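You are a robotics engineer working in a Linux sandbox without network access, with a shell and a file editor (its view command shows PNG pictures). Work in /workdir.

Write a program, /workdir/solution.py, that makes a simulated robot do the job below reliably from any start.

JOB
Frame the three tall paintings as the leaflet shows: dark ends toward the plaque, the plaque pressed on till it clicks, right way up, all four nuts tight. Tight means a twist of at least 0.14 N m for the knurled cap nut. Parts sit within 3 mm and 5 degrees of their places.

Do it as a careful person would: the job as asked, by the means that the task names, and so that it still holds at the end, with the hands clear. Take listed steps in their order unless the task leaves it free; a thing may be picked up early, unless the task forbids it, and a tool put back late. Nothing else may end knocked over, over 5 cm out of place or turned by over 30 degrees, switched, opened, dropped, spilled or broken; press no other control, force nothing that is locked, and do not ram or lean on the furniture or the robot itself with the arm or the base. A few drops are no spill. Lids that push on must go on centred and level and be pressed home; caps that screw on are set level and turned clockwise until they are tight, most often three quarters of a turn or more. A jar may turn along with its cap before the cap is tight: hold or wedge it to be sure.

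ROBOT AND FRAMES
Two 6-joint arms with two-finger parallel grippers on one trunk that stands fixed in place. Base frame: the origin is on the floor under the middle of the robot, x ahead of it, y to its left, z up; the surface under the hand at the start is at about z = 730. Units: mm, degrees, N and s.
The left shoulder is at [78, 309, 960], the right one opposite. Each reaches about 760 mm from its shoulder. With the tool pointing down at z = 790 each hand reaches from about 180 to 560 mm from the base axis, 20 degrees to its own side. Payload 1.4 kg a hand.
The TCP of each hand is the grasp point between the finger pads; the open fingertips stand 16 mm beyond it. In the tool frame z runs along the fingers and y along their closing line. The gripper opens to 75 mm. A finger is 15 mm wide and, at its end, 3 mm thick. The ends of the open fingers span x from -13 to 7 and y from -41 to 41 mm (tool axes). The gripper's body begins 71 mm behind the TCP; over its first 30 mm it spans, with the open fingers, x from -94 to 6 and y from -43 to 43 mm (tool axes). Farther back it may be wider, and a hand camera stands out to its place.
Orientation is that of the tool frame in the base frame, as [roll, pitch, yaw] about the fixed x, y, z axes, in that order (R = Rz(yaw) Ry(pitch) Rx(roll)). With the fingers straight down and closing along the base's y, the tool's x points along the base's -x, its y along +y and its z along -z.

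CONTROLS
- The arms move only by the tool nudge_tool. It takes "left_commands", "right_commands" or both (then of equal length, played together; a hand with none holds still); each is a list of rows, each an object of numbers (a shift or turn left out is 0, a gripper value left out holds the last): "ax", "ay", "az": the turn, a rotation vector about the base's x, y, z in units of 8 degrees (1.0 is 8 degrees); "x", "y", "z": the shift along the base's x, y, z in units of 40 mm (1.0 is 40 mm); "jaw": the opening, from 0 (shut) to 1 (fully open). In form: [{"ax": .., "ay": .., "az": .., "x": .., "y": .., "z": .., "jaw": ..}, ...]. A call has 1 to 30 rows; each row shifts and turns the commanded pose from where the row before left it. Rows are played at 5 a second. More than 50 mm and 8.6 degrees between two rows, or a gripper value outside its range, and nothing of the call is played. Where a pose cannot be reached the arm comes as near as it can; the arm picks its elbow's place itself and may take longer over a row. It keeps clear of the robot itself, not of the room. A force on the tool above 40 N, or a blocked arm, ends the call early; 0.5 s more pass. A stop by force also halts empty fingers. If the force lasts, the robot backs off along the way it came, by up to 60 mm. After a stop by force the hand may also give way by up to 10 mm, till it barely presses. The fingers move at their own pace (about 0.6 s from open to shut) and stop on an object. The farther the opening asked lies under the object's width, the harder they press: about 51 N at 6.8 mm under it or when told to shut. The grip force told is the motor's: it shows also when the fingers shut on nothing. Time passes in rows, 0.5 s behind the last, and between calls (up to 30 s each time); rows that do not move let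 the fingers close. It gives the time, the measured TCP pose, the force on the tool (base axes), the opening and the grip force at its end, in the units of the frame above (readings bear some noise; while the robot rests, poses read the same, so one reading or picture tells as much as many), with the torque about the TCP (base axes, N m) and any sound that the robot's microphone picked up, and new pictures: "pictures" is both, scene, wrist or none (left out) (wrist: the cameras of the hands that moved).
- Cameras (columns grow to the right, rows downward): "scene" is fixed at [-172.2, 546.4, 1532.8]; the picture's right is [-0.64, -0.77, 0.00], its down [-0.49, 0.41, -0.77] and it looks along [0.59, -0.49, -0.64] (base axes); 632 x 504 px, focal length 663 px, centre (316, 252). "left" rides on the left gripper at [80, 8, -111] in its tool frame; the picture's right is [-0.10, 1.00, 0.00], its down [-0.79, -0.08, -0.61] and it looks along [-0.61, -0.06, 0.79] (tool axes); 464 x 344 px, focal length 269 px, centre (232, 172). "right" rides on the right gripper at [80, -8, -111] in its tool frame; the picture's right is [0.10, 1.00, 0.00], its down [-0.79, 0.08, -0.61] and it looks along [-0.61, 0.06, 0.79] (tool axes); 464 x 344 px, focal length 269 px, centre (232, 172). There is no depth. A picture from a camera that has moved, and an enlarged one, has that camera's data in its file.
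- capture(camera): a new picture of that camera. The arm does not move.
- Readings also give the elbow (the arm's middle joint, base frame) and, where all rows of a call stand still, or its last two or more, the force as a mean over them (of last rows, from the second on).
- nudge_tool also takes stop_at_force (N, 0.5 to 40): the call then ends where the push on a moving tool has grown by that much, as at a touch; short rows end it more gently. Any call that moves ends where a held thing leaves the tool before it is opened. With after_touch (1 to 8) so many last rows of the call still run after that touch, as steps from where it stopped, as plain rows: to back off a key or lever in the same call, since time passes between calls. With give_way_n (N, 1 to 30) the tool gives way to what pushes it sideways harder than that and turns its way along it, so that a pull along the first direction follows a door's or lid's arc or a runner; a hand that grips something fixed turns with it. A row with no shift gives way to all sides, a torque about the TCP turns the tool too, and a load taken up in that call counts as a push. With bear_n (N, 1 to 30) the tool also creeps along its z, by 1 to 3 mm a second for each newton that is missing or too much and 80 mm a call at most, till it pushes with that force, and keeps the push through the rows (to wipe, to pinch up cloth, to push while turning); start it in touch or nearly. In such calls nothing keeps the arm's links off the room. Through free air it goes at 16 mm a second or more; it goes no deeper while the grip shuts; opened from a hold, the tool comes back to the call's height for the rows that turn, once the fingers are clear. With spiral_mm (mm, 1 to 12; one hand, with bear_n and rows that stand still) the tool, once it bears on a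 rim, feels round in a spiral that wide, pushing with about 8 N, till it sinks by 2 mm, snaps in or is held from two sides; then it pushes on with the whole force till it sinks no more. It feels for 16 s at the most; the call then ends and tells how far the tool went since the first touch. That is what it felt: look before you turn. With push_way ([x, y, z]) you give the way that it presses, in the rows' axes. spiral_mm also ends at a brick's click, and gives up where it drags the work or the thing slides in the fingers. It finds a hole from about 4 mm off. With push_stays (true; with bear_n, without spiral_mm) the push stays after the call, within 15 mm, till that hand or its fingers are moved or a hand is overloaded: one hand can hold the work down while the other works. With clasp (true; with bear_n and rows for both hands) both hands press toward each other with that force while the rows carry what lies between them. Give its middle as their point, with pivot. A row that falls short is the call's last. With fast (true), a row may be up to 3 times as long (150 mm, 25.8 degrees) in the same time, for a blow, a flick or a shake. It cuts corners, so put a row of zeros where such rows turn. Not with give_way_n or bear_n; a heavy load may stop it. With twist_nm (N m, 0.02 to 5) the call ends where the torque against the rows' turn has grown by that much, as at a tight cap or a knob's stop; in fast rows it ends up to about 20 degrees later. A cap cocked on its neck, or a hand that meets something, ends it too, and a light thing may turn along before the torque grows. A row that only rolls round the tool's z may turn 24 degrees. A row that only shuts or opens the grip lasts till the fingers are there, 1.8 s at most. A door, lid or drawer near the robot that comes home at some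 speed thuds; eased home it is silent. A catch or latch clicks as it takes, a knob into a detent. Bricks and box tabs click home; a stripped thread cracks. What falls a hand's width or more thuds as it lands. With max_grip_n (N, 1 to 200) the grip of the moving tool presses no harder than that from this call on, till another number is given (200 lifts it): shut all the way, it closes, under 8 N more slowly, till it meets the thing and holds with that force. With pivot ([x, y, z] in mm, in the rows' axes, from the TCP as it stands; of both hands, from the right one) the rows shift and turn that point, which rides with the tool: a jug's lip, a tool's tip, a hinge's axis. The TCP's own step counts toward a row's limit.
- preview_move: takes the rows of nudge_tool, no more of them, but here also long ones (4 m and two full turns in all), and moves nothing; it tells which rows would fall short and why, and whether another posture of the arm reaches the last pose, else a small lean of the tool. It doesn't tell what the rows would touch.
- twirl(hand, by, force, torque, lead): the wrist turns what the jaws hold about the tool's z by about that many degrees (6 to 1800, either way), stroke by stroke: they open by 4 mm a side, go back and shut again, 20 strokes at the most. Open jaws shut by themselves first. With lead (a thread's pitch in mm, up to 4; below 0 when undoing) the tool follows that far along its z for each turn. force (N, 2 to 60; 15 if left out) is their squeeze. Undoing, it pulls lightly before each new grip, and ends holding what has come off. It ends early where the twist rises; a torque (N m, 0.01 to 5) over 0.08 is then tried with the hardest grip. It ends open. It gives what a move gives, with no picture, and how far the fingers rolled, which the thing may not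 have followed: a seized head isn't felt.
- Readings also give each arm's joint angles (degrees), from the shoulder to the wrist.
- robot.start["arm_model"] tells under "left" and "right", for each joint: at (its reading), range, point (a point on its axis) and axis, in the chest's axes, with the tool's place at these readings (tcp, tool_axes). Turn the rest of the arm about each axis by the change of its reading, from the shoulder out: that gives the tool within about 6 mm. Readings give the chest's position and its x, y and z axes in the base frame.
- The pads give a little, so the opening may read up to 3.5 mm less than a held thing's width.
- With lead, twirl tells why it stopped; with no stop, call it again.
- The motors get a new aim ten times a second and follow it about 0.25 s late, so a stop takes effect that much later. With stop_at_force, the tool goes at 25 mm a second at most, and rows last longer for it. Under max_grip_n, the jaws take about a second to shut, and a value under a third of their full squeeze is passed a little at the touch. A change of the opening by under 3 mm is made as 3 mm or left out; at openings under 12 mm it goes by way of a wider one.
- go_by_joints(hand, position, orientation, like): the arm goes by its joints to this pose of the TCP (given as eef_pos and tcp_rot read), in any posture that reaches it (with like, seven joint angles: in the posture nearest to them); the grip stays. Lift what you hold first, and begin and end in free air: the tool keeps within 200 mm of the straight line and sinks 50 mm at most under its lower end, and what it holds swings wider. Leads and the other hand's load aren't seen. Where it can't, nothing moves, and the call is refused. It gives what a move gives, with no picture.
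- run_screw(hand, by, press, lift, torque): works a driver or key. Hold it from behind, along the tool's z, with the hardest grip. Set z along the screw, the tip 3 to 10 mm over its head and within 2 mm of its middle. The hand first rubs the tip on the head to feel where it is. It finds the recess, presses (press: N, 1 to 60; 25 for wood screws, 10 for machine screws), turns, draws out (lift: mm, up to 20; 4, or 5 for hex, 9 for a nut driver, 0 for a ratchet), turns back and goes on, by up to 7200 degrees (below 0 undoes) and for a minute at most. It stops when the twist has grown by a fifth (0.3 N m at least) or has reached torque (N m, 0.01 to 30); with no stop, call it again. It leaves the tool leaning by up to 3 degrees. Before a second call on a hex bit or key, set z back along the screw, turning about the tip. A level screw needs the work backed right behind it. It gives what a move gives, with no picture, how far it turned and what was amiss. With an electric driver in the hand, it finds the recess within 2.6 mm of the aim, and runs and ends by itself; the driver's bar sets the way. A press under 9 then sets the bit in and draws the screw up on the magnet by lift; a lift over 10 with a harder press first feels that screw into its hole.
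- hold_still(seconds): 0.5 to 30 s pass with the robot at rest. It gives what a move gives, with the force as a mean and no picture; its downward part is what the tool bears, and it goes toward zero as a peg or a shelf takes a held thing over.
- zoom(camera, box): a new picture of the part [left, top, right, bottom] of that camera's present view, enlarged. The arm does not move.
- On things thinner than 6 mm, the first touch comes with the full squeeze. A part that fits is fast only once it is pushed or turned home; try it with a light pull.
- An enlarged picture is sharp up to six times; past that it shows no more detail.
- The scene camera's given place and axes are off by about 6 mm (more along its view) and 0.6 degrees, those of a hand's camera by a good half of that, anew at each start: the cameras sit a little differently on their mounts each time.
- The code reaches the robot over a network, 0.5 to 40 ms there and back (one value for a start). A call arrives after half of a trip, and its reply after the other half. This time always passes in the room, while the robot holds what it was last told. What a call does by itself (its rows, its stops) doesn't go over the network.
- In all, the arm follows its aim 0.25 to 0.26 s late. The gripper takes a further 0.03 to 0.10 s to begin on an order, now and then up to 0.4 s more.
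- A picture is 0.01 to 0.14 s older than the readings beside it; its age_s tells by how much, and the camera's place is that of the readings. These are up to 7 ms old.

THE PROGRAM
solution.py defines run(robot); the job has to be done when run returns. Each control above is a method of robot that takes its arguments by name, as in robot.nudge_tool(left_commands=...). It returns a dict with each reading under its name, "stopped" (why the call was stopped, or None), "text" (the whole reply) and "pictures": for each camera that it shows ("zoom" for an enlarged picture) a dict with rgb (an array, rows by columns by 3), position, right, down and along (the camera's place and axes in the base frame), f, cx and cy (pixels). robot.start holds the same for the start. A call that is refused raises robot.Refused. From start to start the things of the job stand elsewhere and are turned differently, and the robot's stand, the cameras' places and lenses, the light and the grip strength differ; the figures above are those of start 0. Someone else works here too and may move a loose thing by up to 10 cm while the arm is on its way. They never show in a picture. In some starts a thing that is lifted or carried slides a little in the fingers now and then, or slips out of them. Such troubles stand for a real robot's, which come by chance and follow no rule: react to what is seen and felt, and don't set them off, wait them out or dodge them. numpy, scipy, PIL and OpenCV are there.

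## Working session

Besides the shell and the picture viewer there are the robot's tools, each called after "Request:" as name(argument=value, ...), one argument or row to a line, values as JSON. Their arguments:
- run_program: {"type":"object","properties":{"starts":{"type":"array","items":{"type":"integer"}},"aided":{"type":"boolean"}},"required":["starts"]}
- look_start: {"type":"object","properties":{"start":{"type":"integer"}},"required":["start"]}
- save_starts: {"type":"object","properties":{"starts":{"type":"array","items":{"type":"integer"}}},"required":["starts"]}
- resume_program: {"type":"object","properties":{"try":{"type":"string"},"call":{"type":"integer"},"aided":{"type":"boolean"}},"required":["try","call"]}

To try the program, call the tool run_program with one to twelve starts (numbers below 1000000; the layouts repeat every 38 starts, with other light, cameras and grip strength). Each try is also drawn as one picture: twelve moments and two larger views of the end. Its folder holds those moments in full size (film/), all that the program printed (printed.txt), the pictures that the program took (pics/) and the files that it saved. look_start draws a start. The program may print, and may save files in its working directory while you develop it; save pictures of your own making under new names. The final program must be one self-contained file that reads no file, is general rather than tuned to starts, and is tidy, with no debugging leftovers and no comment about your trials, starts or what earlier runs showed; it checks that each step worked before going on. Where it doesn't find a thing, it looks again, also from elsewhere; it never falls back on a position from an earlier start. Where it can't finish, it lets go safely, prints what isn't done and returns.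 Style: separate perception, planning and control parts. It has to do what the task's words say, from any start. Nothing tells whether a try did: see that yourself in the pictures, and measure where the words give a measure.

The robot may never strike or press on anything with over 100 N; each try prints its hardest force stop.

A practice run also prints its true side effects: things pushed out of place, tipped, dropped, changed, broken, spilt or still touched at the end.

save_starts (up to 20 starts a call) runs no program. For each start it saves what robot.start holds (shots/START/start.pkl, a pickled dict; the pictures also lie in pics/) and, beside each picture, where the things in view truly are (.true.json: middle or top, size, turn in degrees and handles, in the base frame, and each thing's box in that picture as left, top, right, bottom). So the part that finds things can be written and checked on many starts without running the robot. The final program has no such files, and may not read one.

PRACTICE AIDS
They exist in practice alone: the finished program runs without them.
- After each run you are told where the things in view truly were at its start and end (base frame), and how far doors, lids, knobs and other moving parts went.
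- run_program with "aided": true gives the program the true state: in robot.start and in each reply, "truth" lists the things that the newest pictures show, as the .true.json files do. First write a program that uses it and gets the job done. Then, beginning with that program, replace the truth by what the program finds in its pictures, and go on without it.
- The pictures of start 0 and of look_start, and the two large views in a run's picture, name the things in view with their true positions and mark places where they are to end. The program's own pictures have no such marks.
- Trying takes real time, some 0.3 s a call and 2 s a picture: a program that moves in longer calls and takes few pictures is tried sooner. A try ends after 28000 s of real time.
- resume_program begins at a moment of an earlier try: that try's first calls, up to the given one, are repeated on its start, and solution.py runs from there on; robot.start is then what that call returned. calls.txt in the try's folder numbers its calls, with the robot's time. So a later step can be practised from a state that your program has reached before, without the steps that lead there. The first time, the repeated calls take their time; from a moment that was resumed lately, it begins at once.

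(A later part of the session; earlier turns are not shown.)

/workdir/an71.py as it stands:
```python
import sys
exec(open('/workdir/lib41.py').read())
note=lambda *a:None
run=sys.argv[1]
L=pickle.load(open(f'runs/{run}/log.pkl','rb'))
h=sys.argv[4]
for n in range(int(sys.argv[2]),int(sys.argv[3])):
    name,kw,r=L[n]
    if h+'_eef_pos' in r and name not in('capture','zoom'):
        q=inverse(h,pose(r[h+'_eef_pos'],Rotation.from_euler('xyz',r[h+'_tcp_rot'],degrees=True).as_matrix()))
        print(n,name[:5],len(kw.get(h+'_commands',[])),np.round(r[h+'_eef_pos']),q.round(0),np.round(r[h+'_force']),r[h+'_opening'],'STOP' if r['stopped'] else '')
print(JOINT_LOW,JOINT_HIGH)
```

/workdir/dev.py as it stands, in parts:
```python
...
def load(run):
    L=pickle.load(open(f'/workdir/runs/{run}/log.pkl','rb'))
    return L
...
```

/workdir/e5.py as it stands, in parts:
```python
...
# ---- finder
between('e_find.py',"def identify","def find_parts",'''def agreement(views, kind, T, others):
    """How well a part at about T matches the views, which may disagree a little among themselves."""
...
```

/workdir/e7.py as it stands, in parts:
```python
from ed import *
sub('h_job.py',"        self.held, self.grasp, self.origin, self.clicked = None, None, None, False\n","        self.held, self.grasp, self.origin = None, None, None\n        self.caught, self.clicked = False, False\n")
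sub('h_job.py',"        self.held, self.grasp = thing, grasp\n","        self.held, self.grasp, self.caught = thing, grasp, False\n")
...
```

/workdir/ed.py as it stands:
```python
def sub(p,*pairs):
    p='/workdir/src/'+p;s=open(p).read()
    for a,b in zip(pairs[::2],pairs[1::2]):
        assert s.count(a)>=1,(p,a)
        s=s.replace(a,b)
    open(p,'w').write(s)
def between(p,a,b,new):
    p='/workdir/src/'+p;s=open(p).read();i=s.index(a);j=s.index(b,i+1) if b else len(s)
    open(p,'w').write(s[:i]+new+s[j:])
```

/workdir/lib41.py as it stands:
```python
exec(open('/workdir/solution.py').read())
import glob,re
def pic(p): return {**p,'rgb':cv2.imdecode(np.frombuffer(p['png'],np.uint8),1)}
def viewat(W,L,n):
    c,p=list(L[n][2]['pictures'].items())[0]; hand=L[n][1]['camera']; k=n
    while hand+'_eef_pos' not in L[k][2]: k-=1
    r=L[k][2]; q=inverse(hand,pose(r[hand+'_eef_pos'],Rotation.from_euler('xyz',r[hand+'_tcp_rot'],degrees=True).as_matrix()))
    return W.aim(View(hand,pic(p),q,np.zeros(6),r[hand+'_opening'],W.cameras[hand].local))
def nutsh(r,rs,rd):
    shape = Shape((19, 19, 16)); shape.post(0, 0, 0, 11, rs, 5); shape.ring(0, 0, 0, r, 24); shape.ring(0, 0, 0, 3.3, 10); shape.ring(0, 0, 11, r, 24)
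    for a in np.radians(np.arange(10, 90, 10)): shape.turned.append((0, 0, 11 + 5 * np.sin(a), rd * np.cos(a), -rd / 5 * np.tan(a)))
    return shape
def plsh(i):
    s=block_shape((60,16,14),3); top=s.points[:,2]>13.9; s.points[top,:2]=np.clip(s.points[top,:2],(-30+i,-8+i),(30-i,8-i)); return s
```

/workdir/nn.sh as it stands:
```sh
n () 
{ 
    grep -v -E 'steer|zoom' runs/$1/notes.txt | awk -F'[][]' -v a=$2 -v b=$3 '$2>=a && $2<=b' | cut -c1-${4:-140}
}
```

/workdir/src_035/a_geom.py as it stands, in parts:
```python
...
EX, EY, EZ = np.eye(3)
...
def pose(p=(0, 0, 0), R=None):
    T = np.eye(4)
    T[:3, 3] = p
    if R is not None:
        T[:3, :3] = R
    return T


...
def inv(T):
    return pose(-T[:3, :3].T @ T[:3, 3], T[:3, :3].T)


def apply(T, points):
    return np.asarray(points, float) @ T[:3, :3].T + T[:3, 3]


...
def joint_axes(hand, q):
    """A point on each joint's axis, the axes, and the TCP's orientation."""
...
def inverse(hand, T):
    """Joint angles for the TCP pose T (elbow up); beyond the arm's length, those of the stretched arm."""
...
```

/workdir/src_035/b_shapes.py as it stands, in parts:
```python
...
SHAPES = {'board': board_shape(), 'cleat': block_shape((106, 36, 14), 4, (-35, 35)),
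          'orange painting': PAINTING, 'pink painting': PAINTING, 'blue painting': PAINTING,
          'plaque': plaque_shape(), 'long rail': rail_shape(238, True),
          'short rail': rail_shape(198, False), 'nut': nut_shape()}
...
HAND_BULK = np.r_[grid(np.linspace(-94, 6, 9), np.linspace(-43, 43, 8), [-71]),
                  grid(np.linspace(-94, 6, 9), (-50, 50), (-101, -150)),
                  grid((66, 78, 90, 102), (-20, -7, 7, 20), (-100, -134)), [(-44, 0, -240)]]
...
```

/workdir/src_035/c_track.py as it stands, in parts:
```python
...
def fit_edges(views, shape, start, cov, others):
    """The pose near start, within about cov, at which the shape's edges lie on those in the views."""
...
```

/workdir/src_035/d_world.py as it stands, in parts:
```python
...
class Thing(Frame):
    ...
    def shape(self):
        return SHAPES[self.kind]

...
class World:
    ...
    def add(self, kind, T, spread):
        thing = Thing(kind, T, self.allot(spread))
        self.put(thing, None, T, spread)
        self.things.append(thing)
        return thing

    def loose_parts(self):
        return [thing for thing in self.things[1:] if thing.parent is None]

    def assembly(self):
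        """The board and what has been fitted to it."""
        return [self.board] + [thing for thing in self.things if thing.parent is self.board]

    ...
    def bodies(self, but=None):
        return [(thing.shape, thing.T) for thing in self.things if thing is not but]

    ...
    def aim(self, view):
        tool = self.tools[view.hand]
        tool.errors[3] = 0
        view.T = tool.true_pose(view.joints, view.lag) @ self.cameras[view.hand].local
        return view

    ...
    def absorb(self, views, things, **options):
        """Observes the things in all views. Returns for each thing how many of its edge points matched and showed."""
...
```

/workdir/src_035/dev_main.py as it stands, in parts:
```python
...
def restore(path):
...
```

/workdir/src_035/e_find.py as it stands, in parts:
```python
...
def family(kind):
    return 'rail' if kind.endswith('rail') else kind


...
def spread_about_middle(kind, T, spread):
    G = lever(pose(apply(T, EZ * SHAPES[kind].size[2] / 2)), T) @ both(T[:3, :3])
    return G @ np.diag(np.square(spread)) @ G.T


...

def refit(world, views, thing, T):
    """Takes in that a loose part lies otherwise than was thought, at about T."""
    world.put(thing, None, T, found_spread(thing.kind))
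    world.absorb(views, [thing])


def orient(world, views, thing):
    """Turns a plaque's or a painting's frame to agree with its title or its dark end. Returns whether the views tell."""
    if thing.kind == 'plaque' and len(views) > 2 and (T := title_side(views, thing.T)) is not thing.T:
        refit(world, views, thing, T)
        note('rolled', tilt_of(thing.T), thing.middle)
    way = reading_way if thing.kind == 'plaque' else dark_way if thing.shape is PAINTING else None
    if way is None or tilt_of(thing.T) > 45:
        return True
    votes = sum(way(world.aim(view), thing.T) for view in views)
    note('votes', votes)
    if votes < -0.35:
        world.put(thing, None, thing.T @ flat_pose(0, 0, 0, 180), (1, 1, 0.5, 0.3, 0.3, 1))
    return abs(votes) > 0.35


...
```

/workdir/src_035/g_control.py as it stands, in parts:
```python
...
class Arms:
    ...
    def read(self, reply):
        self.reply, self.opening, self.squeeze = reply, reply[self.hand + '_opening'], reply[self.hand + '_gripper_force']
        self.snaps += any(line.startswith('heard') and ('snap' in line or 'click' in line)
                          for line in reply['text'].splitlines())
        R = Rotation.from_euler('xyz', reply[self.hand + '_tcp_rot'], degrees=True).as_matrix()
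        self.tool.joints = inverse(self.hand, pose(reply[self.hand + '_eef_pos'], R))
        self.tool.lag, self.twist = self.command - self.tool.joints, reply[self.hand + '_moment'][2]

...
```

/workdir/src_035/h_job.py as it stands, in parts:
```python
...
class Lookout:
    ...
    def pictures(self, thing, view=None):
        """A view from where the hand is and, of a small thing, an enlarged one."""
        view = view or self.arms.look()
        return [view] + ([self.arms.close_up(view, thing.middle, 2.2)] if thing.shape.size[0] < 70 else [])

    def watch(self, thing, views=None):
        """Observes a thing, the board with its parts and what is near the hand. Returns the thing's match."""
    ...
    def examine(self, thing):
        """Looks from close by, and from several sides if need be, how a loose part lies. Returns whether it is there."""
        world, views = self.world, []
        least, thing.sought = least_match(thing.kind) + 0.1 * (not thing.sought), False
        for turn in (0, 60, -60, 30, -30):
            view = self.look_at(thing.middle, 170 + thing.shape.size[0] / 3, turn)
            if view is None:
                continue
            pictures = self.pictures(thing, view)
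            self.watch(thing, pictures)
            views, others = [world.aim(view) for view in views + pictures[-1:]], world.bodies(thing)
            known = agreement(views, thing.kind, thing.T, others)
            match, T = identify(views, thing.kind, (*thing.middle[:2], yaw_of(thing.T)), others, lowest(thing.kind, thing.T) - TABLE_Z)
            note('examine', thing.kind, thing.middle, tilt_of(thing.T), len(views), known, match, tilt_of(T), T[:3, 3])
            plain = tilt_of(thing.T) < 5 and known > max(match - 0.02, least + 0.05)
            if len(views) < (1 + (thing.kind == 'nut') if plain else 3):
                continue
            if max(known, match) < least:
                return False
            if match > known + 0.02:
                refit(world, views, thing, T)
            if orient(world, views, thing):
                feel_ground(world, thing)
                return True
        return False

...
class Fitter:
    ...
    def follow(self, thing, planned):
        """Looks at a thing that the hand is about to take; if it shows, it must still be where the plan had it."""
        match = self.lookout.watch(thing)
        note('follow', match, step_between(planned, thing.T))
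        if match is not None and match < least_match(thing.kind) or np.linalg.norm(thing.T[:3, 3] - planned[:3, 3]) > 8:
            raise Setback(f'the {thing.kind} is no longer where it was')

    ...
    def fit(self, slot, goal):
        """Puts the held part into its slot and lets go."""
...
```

View /workdir/v/a.png

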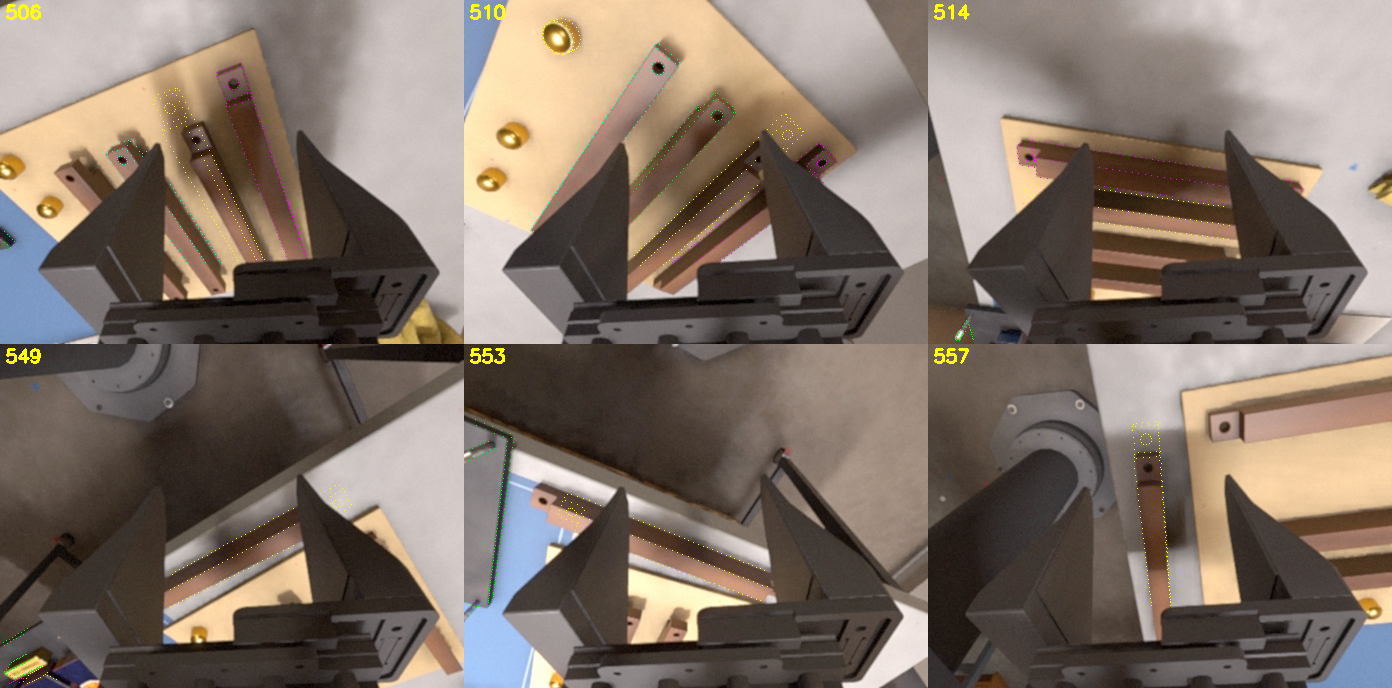

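```bash
cd /workdir && python3 - <<'E'
from ed import *
sub('e_find.py','''def refit(world, views, thing, T):''','''def slid(views, kind, T, others):
    """Where a part lies that has moved from T along its length, or None. Its sides match anyhow; only its ends tell."""
    def support(shift):
        there = T @ pose(EX * shift)
        there = fit_edges(views, SHAPES[kind], there, spread_about_middle(kind, there, (3, 1, 1, 0.5, 0.5, 0.5)), others).T
        cov = spread_about_middle(kind, there, (0.7, 0.7, 0.7, 0.5, 0.3, 0.3))
        fits = [fit_edges([view], SHAPES[kind], there, cov, others) for view in views]
        return sum((fit.match - 0.4) * fit.count for fit in fits), there

    reach = int(SHAPES[kind].size[0] / 25)
    best, there = max(map(support, np.arange(-reach, reach + 1) * 9), key=lambda option: option[0])
    note('   slid', best - support(0)[0], (inv(T) @ there)[0, 3])
    return there if best > support(0)[0] + 6 and abs((inv(T) @ there)[0, 3]) > 6 else None


def refit(world, views, thing, T):''')
E
./build.sh exp20
cat > an87.py <<'E'
exec(open('lib41.py').read())
import sys
out=[]
note=lambda *a:out.append(a)
for run in sys.argv[1:]:
    L=pickle.load(open(f'runs/{run}/log.pkl','rb'));cks=sorted(int(re.findall(r'ck_(\d+)',p)[0]) for p in glob.glob(f'runs/{run}/ck_*.pkl'))
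    lines=open(f'runs/{run}/notes.txt').read().splitlines();res=[]
    for ck,nx in zip(cks,cks[1:]):
        seq=[(int(m[1]),m[2],m[3]) for l in lines if (m:=re.match(r'\[(\d+)\] (examine|follow) ?([a-z ]*)',l)) and ck<int(m[1])<nx]
        if not seq or seq[0][1]!='examine' or seq[0][2].strip()=='nut': continue
        kind=seq[0][2].strip();W=restore(f'runs/{run}/ck_{ck}.pkl').world;views=[];t=None
        pos=np.array(re.findall(r'\[([-\d. ]+)\]',[l for l in lines if l.startswith(f'[{seq[0][0]}] examine')][0])[1].split(),float)
        t=min((t for t in W.loose_parts() if t.kind==kind),key=lambda t:np.linalg.norm(t.middle-pos))
        for n,what,k in seq:
            if what=='examine' and k.strip()!=kind: break
            v=viewat(W,L,n);v0=viewat(W,L,n-1) if L[n][0]=='zoom' else None
            W.absorb([v0,v] if v0 else [v],W.assembly()+[t],restless=True);views=[W.aim(x) for x in views+[v]] if what=='examine' else [W.aim(v)]
            t0=time.time();r=slid(views,kind,t.T,W.bodies(t));a=out[-1]
            if abs(a[2])>4 and a[1]>1: res.append(f'{n}{what[0]}:{kind[:3]} {a[1]:.0f}@{a[2]:.0f}')
            else: res.append('.')
            if what=='follow': break
    print(run,' '.join(res),round(time.time()-t0,2),flush=True)
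E
python3 an87.py 035_start106 035_start102 035_start104 035_start94 035_start111 035_start86 > /tmp/a.txt & python3 an87.py 035_start101 035_start105 035_start107 035_start109 035_start112 035_start113; wait; cat /tmp/a.txt
```

```text
035_start101 . . . . . . . . . . . . . . . . . . . . . . . . . . . . 0.46
035_start105 . . . . . . . . . . . . . . . . . . . . . . . . . . . . . . . . 0.39
035_start107 . . . . . . . . . . . . . . . . . . . . . . . . . . . 0.46
035_start109 . . . . . . . . . . . . . . . . . . . . . . . . . . 0.49
035_start112 . . . . . . . . . . . . . . . . . . . . . . . . . . . . . . . 0.64
035_start113 . . . . . . . . . . . . . . . . . . . . . . . . . . . 0.4
035_start106 . . . . . . . . . . . . . . . 506e:lon 33@30 510e:lon 53@30 514e:lon 61@31 518f:lon 40@31 1090e:lon 11@20 1094e:lon 30@22 1098e:lon 41@17 1102f:lon 29@18 . . . . . . . 0.47
035_start102 . . . . . . . . . . . . . . . . . . . . . . . . . . . 0.47
035_start104 . . . . . . . . . . . . . . . . . . . . . . . . . . . . . 0.39
035_start94 . . . . . . . . . . . . . . 402f:pin 10@34 . . . . . . . . . . . . . . . . . 0.47
035_start111 . . . . . . . . . . . . . . . . . . . . . . . . . . . . . . . . . 0.44
035_start86 . . . . . . . . . . . . . . . . . . . . . . . . . . . 0.51
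```

```bash
cd /workdir && python3 - <<'E'
from ed import *
between('e_find.py','def slid(views','def refit(world','''def refit(world''') if False else None
s=open('src/e_find.py').read()
a=s.index('def slid(views');b=s.index('def refit(world');c=s.index('def orient(')
new=s[b:c]+'''def find_ends(world, views, thing):
    """Takes in that a loose part has moved along its length, if it has. Its sides match anyhow; only its ends tell."""
    views, others = [world.aim(view) for view in views], world.bodies(thing)

    def support(shift):
        T = thing.T @ pose(EX * shift)
        T = fit_edges(views, thing.shape, T, spread_about_middle(thing.kind, T, (3, 1, 1, 0.5, 0.5, 0.5)), others).T
        cov = spread_about_middle(thing.kind, T, (0.7, 0.7, 0.7, 0.5, 0.3, 0.3))
        return sum((fit.match - 0.4) * fit.count for fit in (fit_edges([view], thing.shape, T, cov, others) for view in views)), T

    steps = int(thing.shape.size[0] / 25)
    best, T = max(map(support, np.arange(-steps, steps + 1) * 9), key=lambda option: option[0])
    if best > support(0)[0] + 8 and abs((inv(thing.T) @ T)[0, 3]) > 6:
        note('   slid', best - support(0)[0], (inv(thing.T) @ T)[0, 3])
        refit(world, views, thing, T)


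'''
open('src/e_find.py','w').write(s[:a]+new+s[c:])
sub('h_job.py','''            views, others = [world.aim(view) for view in views + pictures[-1:]], world.bodies(thing)
''','''            find_ends(world, views + pictures[-1:], thing)
            views, others = [world.aim(view) for view in views + pictures[-1:]], world.bodies(thing)
''','''        match = self.lookout.watch(thing)
        note('follow',''','''        views = self.lookout.pictures(thing)
        match = self.lookout.watch(thing, views)
        if family(thing.kind) == 'rail' and thing.parent is None:
            find_ends(self.world, views, thing)
        note('follow',''')
s=open('an87.py').read()
s=s.replace("r=slid(views,kind,t.T,W.bodies(t));a=out[-1]","out.clear();find_ends(W,views,t) if what=='examine' or 'rail' in kind else 0;a=out[-1] if out else (0,0,0)").replace("            if what=='follow': break\n","").replace("if what=='examine' and k.strip()!=kind: break","if what=='examine' and (k.strip()!=kind or last=='follow'): break\n            last=what").replace("views=[];t=None","views=[];last=None")
open('an87.py','w').write(s)
E
./build.sh exp20
python3 an87.py 035_start106 035_start102 035_start104 035_start94 035_start111 035_start86 > /tmp/a.txt & python3 an87.py 035_start101 035_start105 035_start107 035_start109 035_start112 035_start113; wait; cat /tmp/a.txt; source nn.sh; grep -E '=====|SETBACK' runs/035_start102/notes.txt | cut -c1-150 | sed -n 8,18p; n 035_start102 690 770 150
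```

```text
035_start101 . . . . . . . . . . . . . . . . . . . . . . . . . . . . . . . . . . . . . . . . . . . . . . . . . . . . . . . . . . . . . 0.41
035_start105 . . . . . . . . . . . . . . . . . . . . . . . . . . . . . . . . . . . . . . . . . . . . . . . . . . . . . . . . . . . . . . . . . 0.65
035_start107 . . . . . . . . . . . . . . . . . . . . . . . . . . . . . . . . . . . . . . . . . . . . . . . . . . . . . . . . . . . . 0.43
035_start109 . . . . . . . . . . . . . . . . . . . . . . . . . . . . . . . . . . . . . . . . . . . . . . . . . . . . . . . . . . . 0.51
035_start112 . . . . . . . . . . . . . . . . . . . . . . . . . . . . . . . . . . . . . . . . . . . . . . . . . . . . . . . . . . . . . . . . 1.11
035_start113 . . . . . . . . . . . . . . . . . . . . . . . . . . . . . . . . . . . . . . . . . . . . . . . . . . . . . . . . . . . . 0.45
035_start106 . . . . . . . . . . . . . . . . . . . . . . . . . . . . . . . . . . . . 506e:lon 33@30 . . . . . . 1090e:lon 11@20 . . . . . . . . . . . . . . . . . . . 0.97
035_start102 . . . . . . . . . . . . . . . . . . . . . . . . . . . . . . . . . . . . . . . . . . . . . . . . . . . . . . . . . . . . 0.6
035_start104 . . . . . . . . . . . . . . . . . . . . . . . . . . . . . . . . . . . . . . . . . . . . . . . . . . . . . . . . . . . . . . 0.46
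035_start94 . . . . . . . . . . . . . . . . . . . . . . . . . . . . . . . . . . . . . . . . . . . . . . . . . . . . . . . . . . . . . . . . . 1.33
035_start111 . . . . . . . . . . . . . . . . . . . . . . . . . . . . . . . . . . . . . . . . . . . . . . . . . . . . . . . . . . . . . . . . . . . . . . . . . . . . . 0.02
035_start86 . . . . . . . . . . . . . . . . . . . . . . . . . . . . . . . . . . . . . . . . . . . . . . . . . . . . . . . . . . . . . . . . 0.45
[503] ===== long rail left True 1.0 32.0 -16 [472.65 -62.9  740.08] 0.05
[554] ===== long rail left True 0.47 32.0 0 [292.09 -59.77 740.21] 0.05
[612] ===== short rail left False 4.36 32.0 0 [506. 296. 738.] 0.0
[645] ===== short rail left False 4.16 32.0 -8 [522. 232. 738.] 0.0
[683] ===== short rail left True 3.36 32.0 -32 [ 380.27 -171.68  740.23] 0.06
[898] SETBACK the short rail won't go on
[925] ===== short rail left False 4.53 32.0 0 [522. 232. 738.] 0.0
[962] ===== short rail left True 3.26 32.0 -24 [ 378.94 -171.42  740.26] 0.06
[1027] ===== short rail left True 0.58 32.0 0 [382.91  48.55 740.23] 0.07
[1087] ===== nut left False 2.46 33.0 0 [378.  120.  737.9] 0.0
[1134] ===== nut left False 4.28 33.0 -24 [442.  120.  737.9] 0.0
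[691] follow 0.76 [ 0.2   0.03 -0.03 -0.3  -0.08  0.05]
[694] follow 0.8 [ 0.22  0.02 -0.05 -0.3  -0.06  0.11]
[700]    jumped short rail 0.36 0.8 [-0.33  0.03 -4.3  -0.32  4.37  0.22]
[700] lifted 0.8  [ 2.52  2.05  3.8  -0.35]
[705] over 0.7 [ 0.46 -2.   49.51  0.05 -0.87 -0.08] [ 2.57  2.03  3.82 -0.34]
[707] align 0.72 [ 0.13 -0.46 34.98  0.35 -0.77  0.08] [ 2.68  2.06  3.89 -0.36]
[712] align 0.75 [-0.26  1.22 25.8   0.42 -0.83 -0.06] [ 2.69  2.03  3.91 -0.39]
[713] !! nudge_tool None ["left hand out of reach, approached as far as the arm can: row 3 (row 3: the arm would meet the robot's body; short by 9.0 m
[716] landed 0.7 [-0.53 -0.2  22.38  0.04 -0.79  0.06] [ 2.64  2.02  3.86 -0.41]
[717] !! nudge_tool None ["left hand out of reach, approached as far as the arm can: row 3 (row 3: the arm would meet the robot's body; short by 6.0 m
[720] shaken 0.7 [-0.61 -0.2  22.39  0.07 -0.74  0.04] [ 2.6   2.01  3.83 -0.42]
[720] RETRY
[722] !! nudge_tool None ["left hand out of reach, approached as far as the arm can: row 3 (row 3: the arm would meet the robot's body; short by 10.0 
[727] align 0.72 [ 0.09  0.15 24.19  0.05 -0.61  0.09] [ 2.65  2.04  3.91 -0.43]
[732] align 0.73 [-0.21  0.85 24.26  0.25 -0.58  0.04] [ 2.72  2.06  3.97 -0.45]
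[733] !! nudge_tool None ["left hand out of reach, approached as far as the arm can: row 3 (row 3: the arm would meet the robot's body; short by 8.0 m
[736] landed 0.72 [-0.04  0.19 22.3   0.03 -0.64  0.16] [ 2.71  2.04  3.95 -0.44]
[737] !! nudge_tool None ["left hand out of reach, approached as far as the arm can: row 3 (row 3: the arm would meet the robot's body; short by 5.0 m
[740] shaken 0.73 [-0.    0.22 22.26  0.01 -0.52  0.09] [ 2.67  2.    3.9  -0.45]
[740] RETRY
[745] align 0.72 [-0.87  1.26 25.74  0.19 -0.43 -0.06] [ 2.67  2.02  3.91 -0.46]
[746] !! nudge_tool None ["left hand out of reach, approached as far as the arm can: row 3 (row 3: the arm would meet the robot's body; short by 5.0 m
[749] landed 0.72 [-0.44 -0.02 21.95 -0.13 -0.53 -0.07] [ 2.72  2.03  3.91 -0.47]
[750] !! nudge_tool None ["left hand out of reach, approached as far as the arm can: row 3 (row 3: the arm would meet the robot's body; short by 5.0 m
[753] shaken 0.72 [-0.45 -0.04 22.02 -0.08 -0.47 -0.05] [ 2.7   2.01  3.87 -0.47]
[753] RETRY
[758] align 0.72 [ 0.61  0.56 24.38  0.18 -0.71 -0.05] [ 2.73  2.04  3.91 -0.48]
[759] !! nudge_tool None ["left hand out of reach, approached as far as the arm can: row 3 (row 3: the arm would meet the robot's body; short by 12.0 
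[762] landed 0.72 [ 0.76  0.24 23.81  0.17 -0.67 -0.06] [ 2.59  1.96  3.77 -0.49]
[763] !! nudge_tool None ["left hand out of reach, approached as far as the arm can: row 3 (row 3: the arm would meet the robot's body; short by 9.0 m
[766] shaken 0.72 [ 0.86  0.1  23.28  0.09 -0.88 -0.03] [ 2.77  2.08  3.97 -0.49]
[766] RETRY
```

```bash
cd /workdir && grep -h '!!' runs/035_start102/notes.txt | head -2 | cut -c1-420; python3 an71.py 035_start102 705 720 left | cut -c1-200;  python3 an71.py 035_start102 985 1015 left | cut -c1-200; grep -l "meet the robot" runs/03*/notes.txt; grep -E "board" runs/035_start102/notes.txt | head; source nn.sh; n 035_start102 600 686 130 | grep -v follow
```

```text
[483] !! nudge_tool None ['heard: snap']
[713] !! nudge_tool None ["left hand out of reach, approached as far as the arm can: row 3 (row 3: the arm would meet the robot's body; short by 9.0 mm and 1.0 degrees)"]
706 nudge 5 [ 320. -177.  811.] [-67.  58.  58.  46.  31.  62.] [-0.  4.  1.] 16.9 
708 nudge 5 [ 320. -177.  802.] [-67.  59.  58.  45.  31.  62.] [-1.  6. -1.] 16.9 
709 nudge 5 [ 322. -179.  803.] [-67.  59.  58.  45.  31.  62.] [ 0.  1. -1.] 16.9 
710 nudge 5 [ 321. -179.  803.] [-67.  59.  58.  45.  31.  62.] [-3.  6. -1.] 16.9 
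711 nudge 5 [ 321. -178.  803.] [-67.  59.  58.  45.  31.  62.] [ 1. -5.  0.] 16.9 
713 nudge 5 [ 320. -177.  798.] [-67.  60.  58.  45.  31.  62.] [-1.  4.  1.] 16.9 
714 go_by 0 [ 321. -177.  799.] [-67.  60.  58.  45.  31.  62.] [ 1. -1.  0.] 16.9 
715 hold_ 0 [ 321. -177.  799.] [-67.  60.  58.  45.  31.  62.] [-0.  0.  1.] 16.9 
717 nudge 12 [ 320. -177.  798.] [-67.  60.  58.  45.  31.  62.] [-2.  6.  2.] 16.9 
718 go_by 0 [ 321. -177.  799.] [-67.  60.  58.  45.  31.  62.] [1. 1. 1.] 16.9 
719 hold_ 0 [ 321. -177.  799.] [-67.  60.  58.  45.  31.  62.] [ 0. -0.  1.] 16.9 
[-100.  -40.   22.  -84.  -80. -115.] [100. 110. 170.  84.  80. 115.]
986 nudge 5 [ 324. -178.  806.] [-63.  68.  38.  62.  19.  61.] [ 2. -3.  0.] 16.7 
987 nudge 5 [ 322. -178.  806.] [-63.  68.  38.  62.  18.  60.] [-5.  9. -0.] 16.7 
988 nudge 5 [ 323. -178.  807.] [-63.  68.  38.  62.  19.  61.] [-0. -0. -1.] 16.7 
989 nudge 5 [ 323. -176.  802.] [-63.  68.  39.  61.  19.  61.] [ 2. -4. -1.] 16.7 
991 nudge 5 [ 324. -178.  805.] [-63.  67.  39.  61.  19.  61.] [-0.  1. -0.] 16.7 
992 nudge 5 [ 324. -178.  805.] [-63.  67.  39.  61.  19.  61.] [-0.  1. -1.] 16.7 
993 nudge 5 [ 324. -178.  804.] [-63.  67.  39.  61.  19.  60.] [-1. -0. -0.] 16.7 
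995 nudge 5 [ 323. -176.  796.] [-63.  68.  40.  60.  19.  61.] [-1.  0.  3.] 16.7 
997 nudge 6 [ 322. -178.  782.] [-63.  68.  44.  56.  19.  61.] [  6. -10.   1.] 16.7 
999 nudge 5 [ 322. -178.  779.] [-63.  68.  44.  56.  19.  61.] [-1.  3.  4.] 16.7 
1000 nudge 1 [ 322. -177.  780.] [-63.  68.  44.  56.  19.  61.] [1. 0. 1.] 16.7 
1001 nudge 2 [ 322. -177.  780.] [-63.  68.  44.  56.  19.  61.] [ 1. -0.  0.] 25.7 
1002 nudge 5 [ 322. -176.  783.] [-63.  68.  44.  56.  19.  60.] [ 2. -2. -0.] 25.7 
1003 nudge 5 [ 325. -178.  799.] [-63.  66.  44.  56.  19.  60.] [-2.  2. -0.] 25.7 
1004 nudge 7 [ 324. -177.  834.] [-63.  66.  36.  66.  19.  60.] [-1.  4. -1.] 25.7 
1006 nudge 30 [295. 477. 931.] [ 32.  14. 100.  66.   0. -32.] [8. 3. 2.] 25.7 
1007 go_by 0 [295. 478. 931.] [ 32.  14. 100.  66.   0. -32.] [7. 4. 1.] 25.7 
1008 hold_ 0 [295. 478. 931.] [ 32.  14. 100.  66.   0. -32.] [7. 4. 1.] 25.7 
1009 go_by 0 [295. 478. 931.] [ 32.  14. 100.  66.   0. -32.] [6. 3. 2.] 25.7 
1010 hold_ 0 [295. 478. 931.] [ 32.  14. 101.  66.   0. -32.] [7. 3. 1.] 25.7 
1011 nudge 0 [294. 477. 931.] [ 33.  14. 101.  66.   0. -32.] [6. 2. 1.] 25.7 
1012 go_by 0 [294. 477. 931.] [ 33.  14. 101.  66.   0. -32.] [6. 3. 1.] 25.7 
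1013 hold_ 0 [294. 477. 931.] [ 33.  13. 101.  66.   0. -32.] [7. 2. 2.] 25.7 
[-100.  -40.   22.  -84.  -80. -115.] [100. 110. 170.  84.  80. 115.]
runs/030_start19/notes.txt
runs/031_start48/notes.txt
runs/033_start79/notes.txt
runs/033_start84/notes.txt
runs/035_start102/notes.txt
[97] board [499.56 -76.28 730.04] -89.44 [-114.56   17.28   -0.04    0.02   -0.01    0.  ]
[125] board [381.41 -60.8  730.  ] -90.95 [ 3.59  6.8  -0.    0.    0.    0.95]
[604] seated? 0.76 [ 0.74  0.9   0.2   0.25  0.03 -0.03]
[604] CHECKPOINT long rail t 732.6 cpu 49.9
[608] examine short rail [497.21 169.94 749.72] 0.18 1 0.73 0.76 1.22 [498.19 169.67 734.18]
[612] examine short rail [497.11 170.06 749.76] 0.19 2 0.76 0.76 0.51 [497.14 170.51 737.7 ]
[612]    ground short rail [ 0.24 -0.14  0.14]
[612] ===== short rail left False 4.36 32.0 0 [506. 296. 738.] 0.0
[628] lifted 0.89  [ 1.24  1.99  1.28 -0.23]
[635] set down [-1.61 -0.27  0.4   0.22 -0.02 -0.27]
[645] examine short rail [501.75 218.36 749.72] 0.45 1 0.65 0.65 0.82 [501.96 217.45 736.02]
[645]    ground short rail [ 0.28 -0.4   0.2 ]
[645] ===== short rail left False 4.16 32.0 -8 [522. 232. 738.] 0.0
[661] lifted 0.86  [ 0.86  1.38  0.42 -0.26]
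[669] set down [-3.66 -0.49  1.25  0.22  0.07 -0.27]
[679] examine short rail [518.58 232.52 750.39] 0.36 1 0.67 0.69 1.43 [519.46 232.36 735.1 ]
[683] examine short rail [518.45 232.53 750.03] 0.4 2 0.73 0.74 0.71 [518.28 232.86 737.76]
[683]    ground short rail [-0.03 -0.33  0.22]
[683] ===== short rail left True 3.36 32.0 -32 [ 380.27 -171.68  740.23] 0.06
```

```bash
cd /workdir && cat > an88.py <<'E'
exec(open('lib41.py').read())
import sys
bad=[];good=[]
for run in sorted(glob.glob('runs/03[0135]_start*')):
    try:L=pickle.load(open(f'{run}/log.pkl','rb'))
    except Exception: continue
    for n,(name,kw,r) in L.items():
        if name!='nudge_tool':continue
        hand='left' if 'left_commands' in kw else 'right'
        T=pose(r[hand+'_eef_pos'],Rotation.from_euler('xyz',r[hand+'_tcp_rot'],degrees=True).as_matrix());q=inverse(hand,T)
        (bad if 'meet the robot' in r['text'] else good).append((run[5:],n,hand,q,T))
pickle.dump((bad,good),open('/tmp/bg.pkl','wb'))
last=None
for run,n,hand,q,T in bad:
    if last and last[0]==run and n-last[1]<60: last=(run,n);continue
    last=(run,n);P=joint_axes(hand,q)[0];B=apply(T,HAND_BULK)
    print(run,n,hand,q.round(),'elbow',P[2].round(),'w',P[3].round(),P[4].round(),'bulk',B[B[:,0].argmin()].round())
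print(len(good))
E
python3 an88.py
```

```text
030_start19 1588 left [-43.  16. 131.  42.   3. -27.] elbow [ 128.  235. 1213.] w [ 260.  111. 1038.] [251. 120. 965.] bulk [180. 260. 927.]
031_start48 1803 left [  8.  -8. 145.  49.   8. -79.] elbow [  43.  297. 1221.] w [ 253.  329. 1085.] [ 246.  328. 1011.] bulk [172. 465. 969.]
033_start79 1448 right [63. 52. 71. 76.  3.  2.] elbow [ 163.  -96. 1122.] w [ 271.  116. 1037.] [260.  94. 967.] bulk [171. -40. 953.]
033_start84 1245 left [-39.  11. 140.  23. -17.  96.] elbow [ 115.  256. 1219.] w [ 248.  147. 1035.] [254. 142. 961.] bulk [152.  19. 940.]
035_start102 713 left [-67.  60.  58.  45.  31.  62.] elbow [ 157.   72. 1093.] w [ 253. -153. 1031.] [ 262. -173.  960.] bulk [ 160. -194.  851.]
52344
```

```bash
cd /workdir && cat > an89.py <<'E'
exec(open('lib41.py').read())
bad,good=pickle.load(open('/tmp/bg.pkl','rb'))
seen=set()
rows=[]
for run,n,hand,q,T in good:
    B=apply(T,HAND_BULK);k=B[:,0].argmin()
    if B[k,0]<172:
        key=(run,hand,round(B[k,1]/60))
        if key not in seen: seen.add(key);rows.append((B[k].round(),run,n,hand,q.round(),HAND_BULK[k].round()))
for r in sorted(rows,key=lambda r:r[0][0])[:45]:print(*r)
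for run,n,hand,q,T in bad[:1]+bad[-1:]:
    B=apply(T,HAND_BULK);print(HAND_BULK[B[:,0].argmin()])
E
python3 an89.py
```

```text
[ 155. -101.  950.] 033_start84 1873 left [-60.  54.  61.  64.   4.  45.] [ 102.  -20. -134.]
[ 159. -191.  878.] 035_start102 701 left [-67.  57.  57.  49.  31.  62.] [ 102.  -20. -134.]
[161.  96. 953.] 033_start84 1304 left [-36.  18. 122.  38.  -1.  52.] [ 102.   20. -134.]
[161. 134. 920.] 033_start99 1158 left [-31.  16. 125.  42.   3.  47.] [ 102.   20. -100.]
[161.  83. 923.] 035_start109 1338 left [-40.  23. 116.  43.  -2.  50.] [ 102.   20. -100.]
[161. 171. 935.] 035_start86 1272 left [-19.  11. 132.  41.  -4.  43.] [ 102.   20. -100.]
[162. 146. 924.] 035_start101 1265 left [-28.  17. 126.  40.  -3.  43.] [ 102.   20. -100.]
[164.  25. 993.] 031_start39 744 left [-44.  35.  96.  68. -18.  40.] [ 102.  -20. -100.]
[164.  21. 923.] 031_start45 946 left [-45.  27. 110.  43.  -2.  65.] [ 102.   20. -100.]
[164.  12. 942.] 033_start96 1278 left [-39.  10. 141.  23. -17. 103.] [ 102.   20. -100.]
[ 165.  -98. 1005.] 031_start73 552 right [ 46.  32.  95.  73.   7. -15.] [ 102.   20. -100.]
[ 165. -466.  926.] 033_start84 477 right [-28.  17. 126.  42.  -2.  48.] [ 102.   20. -100.]
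[165.  63. 946.] 033_start84 820 left [-41.  23. 116.  39.   1.  56.] [ 102.   20. -134.]
[165.  20. 932.] 033_start89 1382 left [-38.  12. 133.  29.  -9.  91.] [ 102.   20. -100.]
[165. 105. 939.] 033_start96 1554 left [-29.  20. 125.  43. -11.  56.] [ 102.   20. -100.]
[165.  52. 921.] 035_start102 1546 left [-42.  24. 114.  41.  -2.  58.] [ 102.   20. -100.]
[166. -37. 933.] 030_start19 1709 left [-52.  36.  92.  47.  -5.  47.] [ 102.  -20. -100.]
[ 166. -409.  997.] 031_start47 5 right [-28.  19. 115.  65.  -3.   9.] [ 102.  -20. -100.]
[166. -16. 950.] 033_start100 1003 left [-52.  38.  92.  49.  -0.  56.] [ 102.   20. -134.]
[ 166. -156.  910.] 033_start79 2071 right [ 28.  15. 134.  21.   1. -24.] [ 102.   20. -134.]
[ 166.  -11. 1005.] 033_start84 696 left [-49.  42.  81.  75. -18.  39.] [ 102.  -20. -100.]
[166. 193. 948.] 033_start84 1796 left [ -0.  13. 139.  42. -17.  46.] [ 102.   20. -100.]
[ 166. -551.  902.] 033_start89 402 right [-35.  10. 137.  37.   2.  95.] [ 102.   20. -100.]
[166.  48. 945.] 033_start96 854 left [-44.  26. 111.  41.   2.  56.] [ 102.   20. -134.]
[166.  80. 921.] 035_start105 1982 right [ 56.  48.  80.  51.  -1. -67.] [ 102.  -20. -134.]
[ 167. -513.  949.] 030_start19 419 right [-40.  29. 108.  52. -11.  42.] [ 102.   20. -100.]
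[ 167. -408.  996.] 030_start2 5 right [-28.  20. 115.  65.  -3.   8.] [ 102.  -20. -100.]
[ 167. -409.  996.] 031_start39 5 right [-29.  20. 115.  65.  -3.   8.] [ 102.  -20. -100.]
[167. 180. 948.] 031_start48 1769 left [ -4.  13. 139.  44. -14.  51.] [ 102.   20. -100.]
[ 167. -275.  941.] 031_start67 222 right [ 11.  13. 130.  45.  -1.   6.] [ 102.   20. -100.]
[167. 409. 997.] 033_start100 54 left [ 28.  20. 115.  65.   3.  -9.] [ 102.   20. -100.]
[ 167. -408.  998.] 033_start79 5 right [-29.  19. 115.  65.  -2.   8.] [ 102.  -20. -100.]
[ 167. -410.  995.] 033_start84 5 right [-29.  20. 115.  65.  -3.   9.] [ 102.  -20. -100.]
[167. 409. 997.] 033_start84 54 left [ 29.  20. 115.  65.   3.  -9.] [ 102.   20. -100.]
[ 167. -408.  996.] 033_start87 5 right [-28.  20. 115.  65.  -3.   8.] [ 102.  -20. -100.]
[ 167. -408.  996.] 033_start89 5 right [-28.  20. 115.  65.  -3.   8.] [ 102.  -20. -100.]
[167. 151. 942.] 033_start89 1320 left [-13.  11. 138.  38. -14.  56.] [ 102.   20. -100.]
[167. 108. 926.] 033_start91 1374 left [-31.  17. 124.  39.  -4.  53.] [ 102.   20. -100.]
[167. 409. 996.] 033_start96 54 left [ 29.  20. 115.  65.   3.  -9.] [ 102.   20. -100.]
[167. 409. 998.] 033_start98 54 left [ 29.  20. 115.  65.   3.  -9.] [ 102.   20. -100.]
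[167. 225. 933.] 033_start98 1597 left [-28.  17. 126.  45.   1.  -1.] [ 102.  -20. -100.]
[ 168. -409.  996.] 030_start0 5 right [-28.  20. 115.  65.  -3.   9.] [ 102.  -20. -100.]
[ 168. -409.  996.] 030_start14 5 right [-28.  20. 115.  65.  -3.   9.] [ 102.  -20. -100.]
[168. 408. 997.] 030_start14 54 left [ 28.  20. 115.  65.   3.  -8.] [ 102.   20. -100.]
[ 168. -407.  995.] 030_start17 5 right [-28.  20. 115.  65.  -3.   8.] [ 102.  -20. -100.]
[ 102.  -20. -100.]
[ 102.  -20. -134.]
```

```bash
cd /workdir && source nn.sh; grep -E '=====' runs/035_start104/notes.txt | cut -c1-150 | sed -n 12,16p; a=$(grep -E '===== short' runs/035_start104/notes.txt | tail -1 | sed 's/^\[\([0-9]*\)\].*/\1/'); n 035_start104 $((a-10)) $((a+190)) 120 | grep -v -E 'follow|align'; grep -E '===== nut|SETBACK|!!' runs/035_start94/notes.txt | cut -c1-150
```

```text
[654] ===== long rail left True 0.95 32.0 -8 [ 392.11 -118.72  740.2 ] 0.02
[733] ===== long rail left True 0.47 32.0 -8 [399.33  61.2  740.23] 0.02
[789] ===== short rail left True 0.63 32.0 -8 [285.37 -24.47 740.26] 0.02
[851] ===== short rail left True 2.18 32.0 -24 [505.57 -33.51 740.16] 0.02
[1065] ===== nut left True 0.84 33.0 -8 [ 281.63 -114.56  765.01] 0.02
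[843] seated? 0.69 [-0.16 -0.15  0.31 -0.86 -0.12 -0.03]
[843] CHECKPOINT short rail t 1035.7 cpu 67.05
[847] examine short rail [403.31 264.72 749.82] 0.52 1 0.67 0.72 4.1 [402.99 262.99 737.73]
[851] examine short rail [403.03 264.7  749.83] 0.54 2 0.73 0.72 0.43 [402.36 264.25 738.03]
[851] ===== short rail left True 2.18 32.0 -24 [505.57 -33.51 740.16] 0.02
[868] lifted 0.77  [-0.21 -1.26 -1.11 -0.1 ]
[873] over 0.71 [ 4.32  0.07 51.25  0.36 -0.75  0.91] [-0.03 -1.33 -1.   -0.08]
[897] landed 0.63 [-0.44  1.18 20.97 -0.45  0.81 -0.15] [ 0.4  -1.7  -0.8   0.03]
[899] shaken 0.61 [-0.85  1.01 18.69 -0.42  1.4  -0.17] [ 0.1  -2.09 -1.33  0.05]
[899] RETRY
[921] landed 0.64 [-0.31  0.69 20.04 -1.22  0.82 -0.07] [ 0.1  -2.46 -1.57  0.11]
[923] shaken 0.64 [-0.56  0.55 19.58 -1.26  1.05 -0.05] [ 0.08 -2.54 -1.63  0.14]
[923] RETRY
[945] landed 0.64 [-0.3   0.61 19.77 -1.66  1.17 -0.09] [ 0.03 -2.83 -1.84  0.2 ]
[947] shaken 0.64 [-0.76  0.43 18.93 -1.59  1.68 -0.11] [-0.15 -3.04 -2.16  0.2 ]
[947] RETRY
[954] landed 0.64 [ 1.34 -0.45 21.55 -0.74  0.4   0.05] [-0.13 -3.06 -2.18  0.21]
[956] shaken 0.63 [ 1.46 -0.54 21.17 -0.87  0.14  0.  ] [-0.11 -3.08 -2.16  0.22]
[956] RETRY
[978] landed 0.65 [-0.55 -2.07 21.79 -1.25  0.56  0.23] [-0.   -3.   -2.03  0.24]
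[980] shaken 0.66 [-0.27 -2.15 21.24 -1.36  0.19  0.17] [ 0.01 -2.96 -2.    0.23]
[980] RETRY
[992] landed 0.65 [ 0.09  0.66 20.99 -1.09  0.4  -0.25] [-0.09 -3.09 -2.16  0.24]
[994] shaken 0.64 [-0.27  0.62 19.45 -1.02  1.38 -0.22] [-0.65 -3.67 -3.06  0.24]
[994] RETRY
[1016] landed 0.65 [-0.97 -1.76 21.57 -2.15  0.3  -0.19] [-0.7  -3.62 -3.11  0.21]
[1018] shaken 0.67 [-0.62 -1.86 20.68 -2.31 -0.16 -0.28] [-0.65 -3.57 -3.05  0.21]
[1018] RETRY
[1040] landed 0.65 [ 1.09  0.4  21.77 -2.19  0.17  0.22] [-0.73 -3.56 -3.09  0.19]
[580] !! nudge_tool None ['heard: snap']
[875] ===== nut left True 1.39 33.0 -16 [541.78 109.2  765.02] 0.06
[1230] ===== nut left True 0.82 33.0 -8 [325.56 -74.83 764.67] 0.04
[1660] ===== nut left False 3.05 33.0 66 [425.51 260.65 741.88] 25.0
[1708] ===== nut left True 0.87 33.0 -8 [321.92 104.1  764.56] 0.05
[1973] ===== nut left False 4.44 33.0 -24 [362.  168.  729.9] 0.0
[2020] ===== nut right True 1.79 33.0 -24 [546.07 -71.34 764.7 ] 0.05
[2533] !! nudge_tool stopped in row 2 (right hand): the held thing left the tool; the commanded pose is now the measured one ['stopped in row 2 (right
```

```bash
cd /workdir && python3 - <<'E'
import glob,re,numpy as np
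meds=[];ends=[]
for f in sorted(glob.glob('runs/03[35]_start*/notes.txt')):
    cur=[];h=[]
    for l in open(f):
        if '] strokes' in l: cur=[];h=[]
        m=re.match(r'\[\d+\] stroke ([-\d.]+) \[([^\]]*)\]',l)
        if m:
            tw=np.array(m[2].split(),float);h.append(float(m[1]))
            if len(tw)==1: cur.append(tw[0])
        if 'CHECKPOINT tight' in l and cur: meds.append(np.median(cur));ends.append((h[0],h[-1],len(h)))
print(np.percentile(meds,[0,5,25,50,75,95,100]).round(2),len(meds))
e=np.array(ends);print(np.percentile(e,[0,5,25,50,75,95,100],axis=0).round(1).T, np.percentile(e[:,0]-e[:,1],[0,5,25,50,75,95,100]))
E
```

```text
[0.05 0.06 0.07 0.08 0.09 0.1  0.1 ] 90
[[ 4.4  5.   5.5  5.6  5.9  6.2  6.3]
 [-0.2  0.4  0.9  1.2  1.5  2.2  2.6]
 [11.  11.  12.  12.  12.  16.  24. ]] [3.21   3.5515 4.125  4.455  4.7575 5.142  5.57  ]
```

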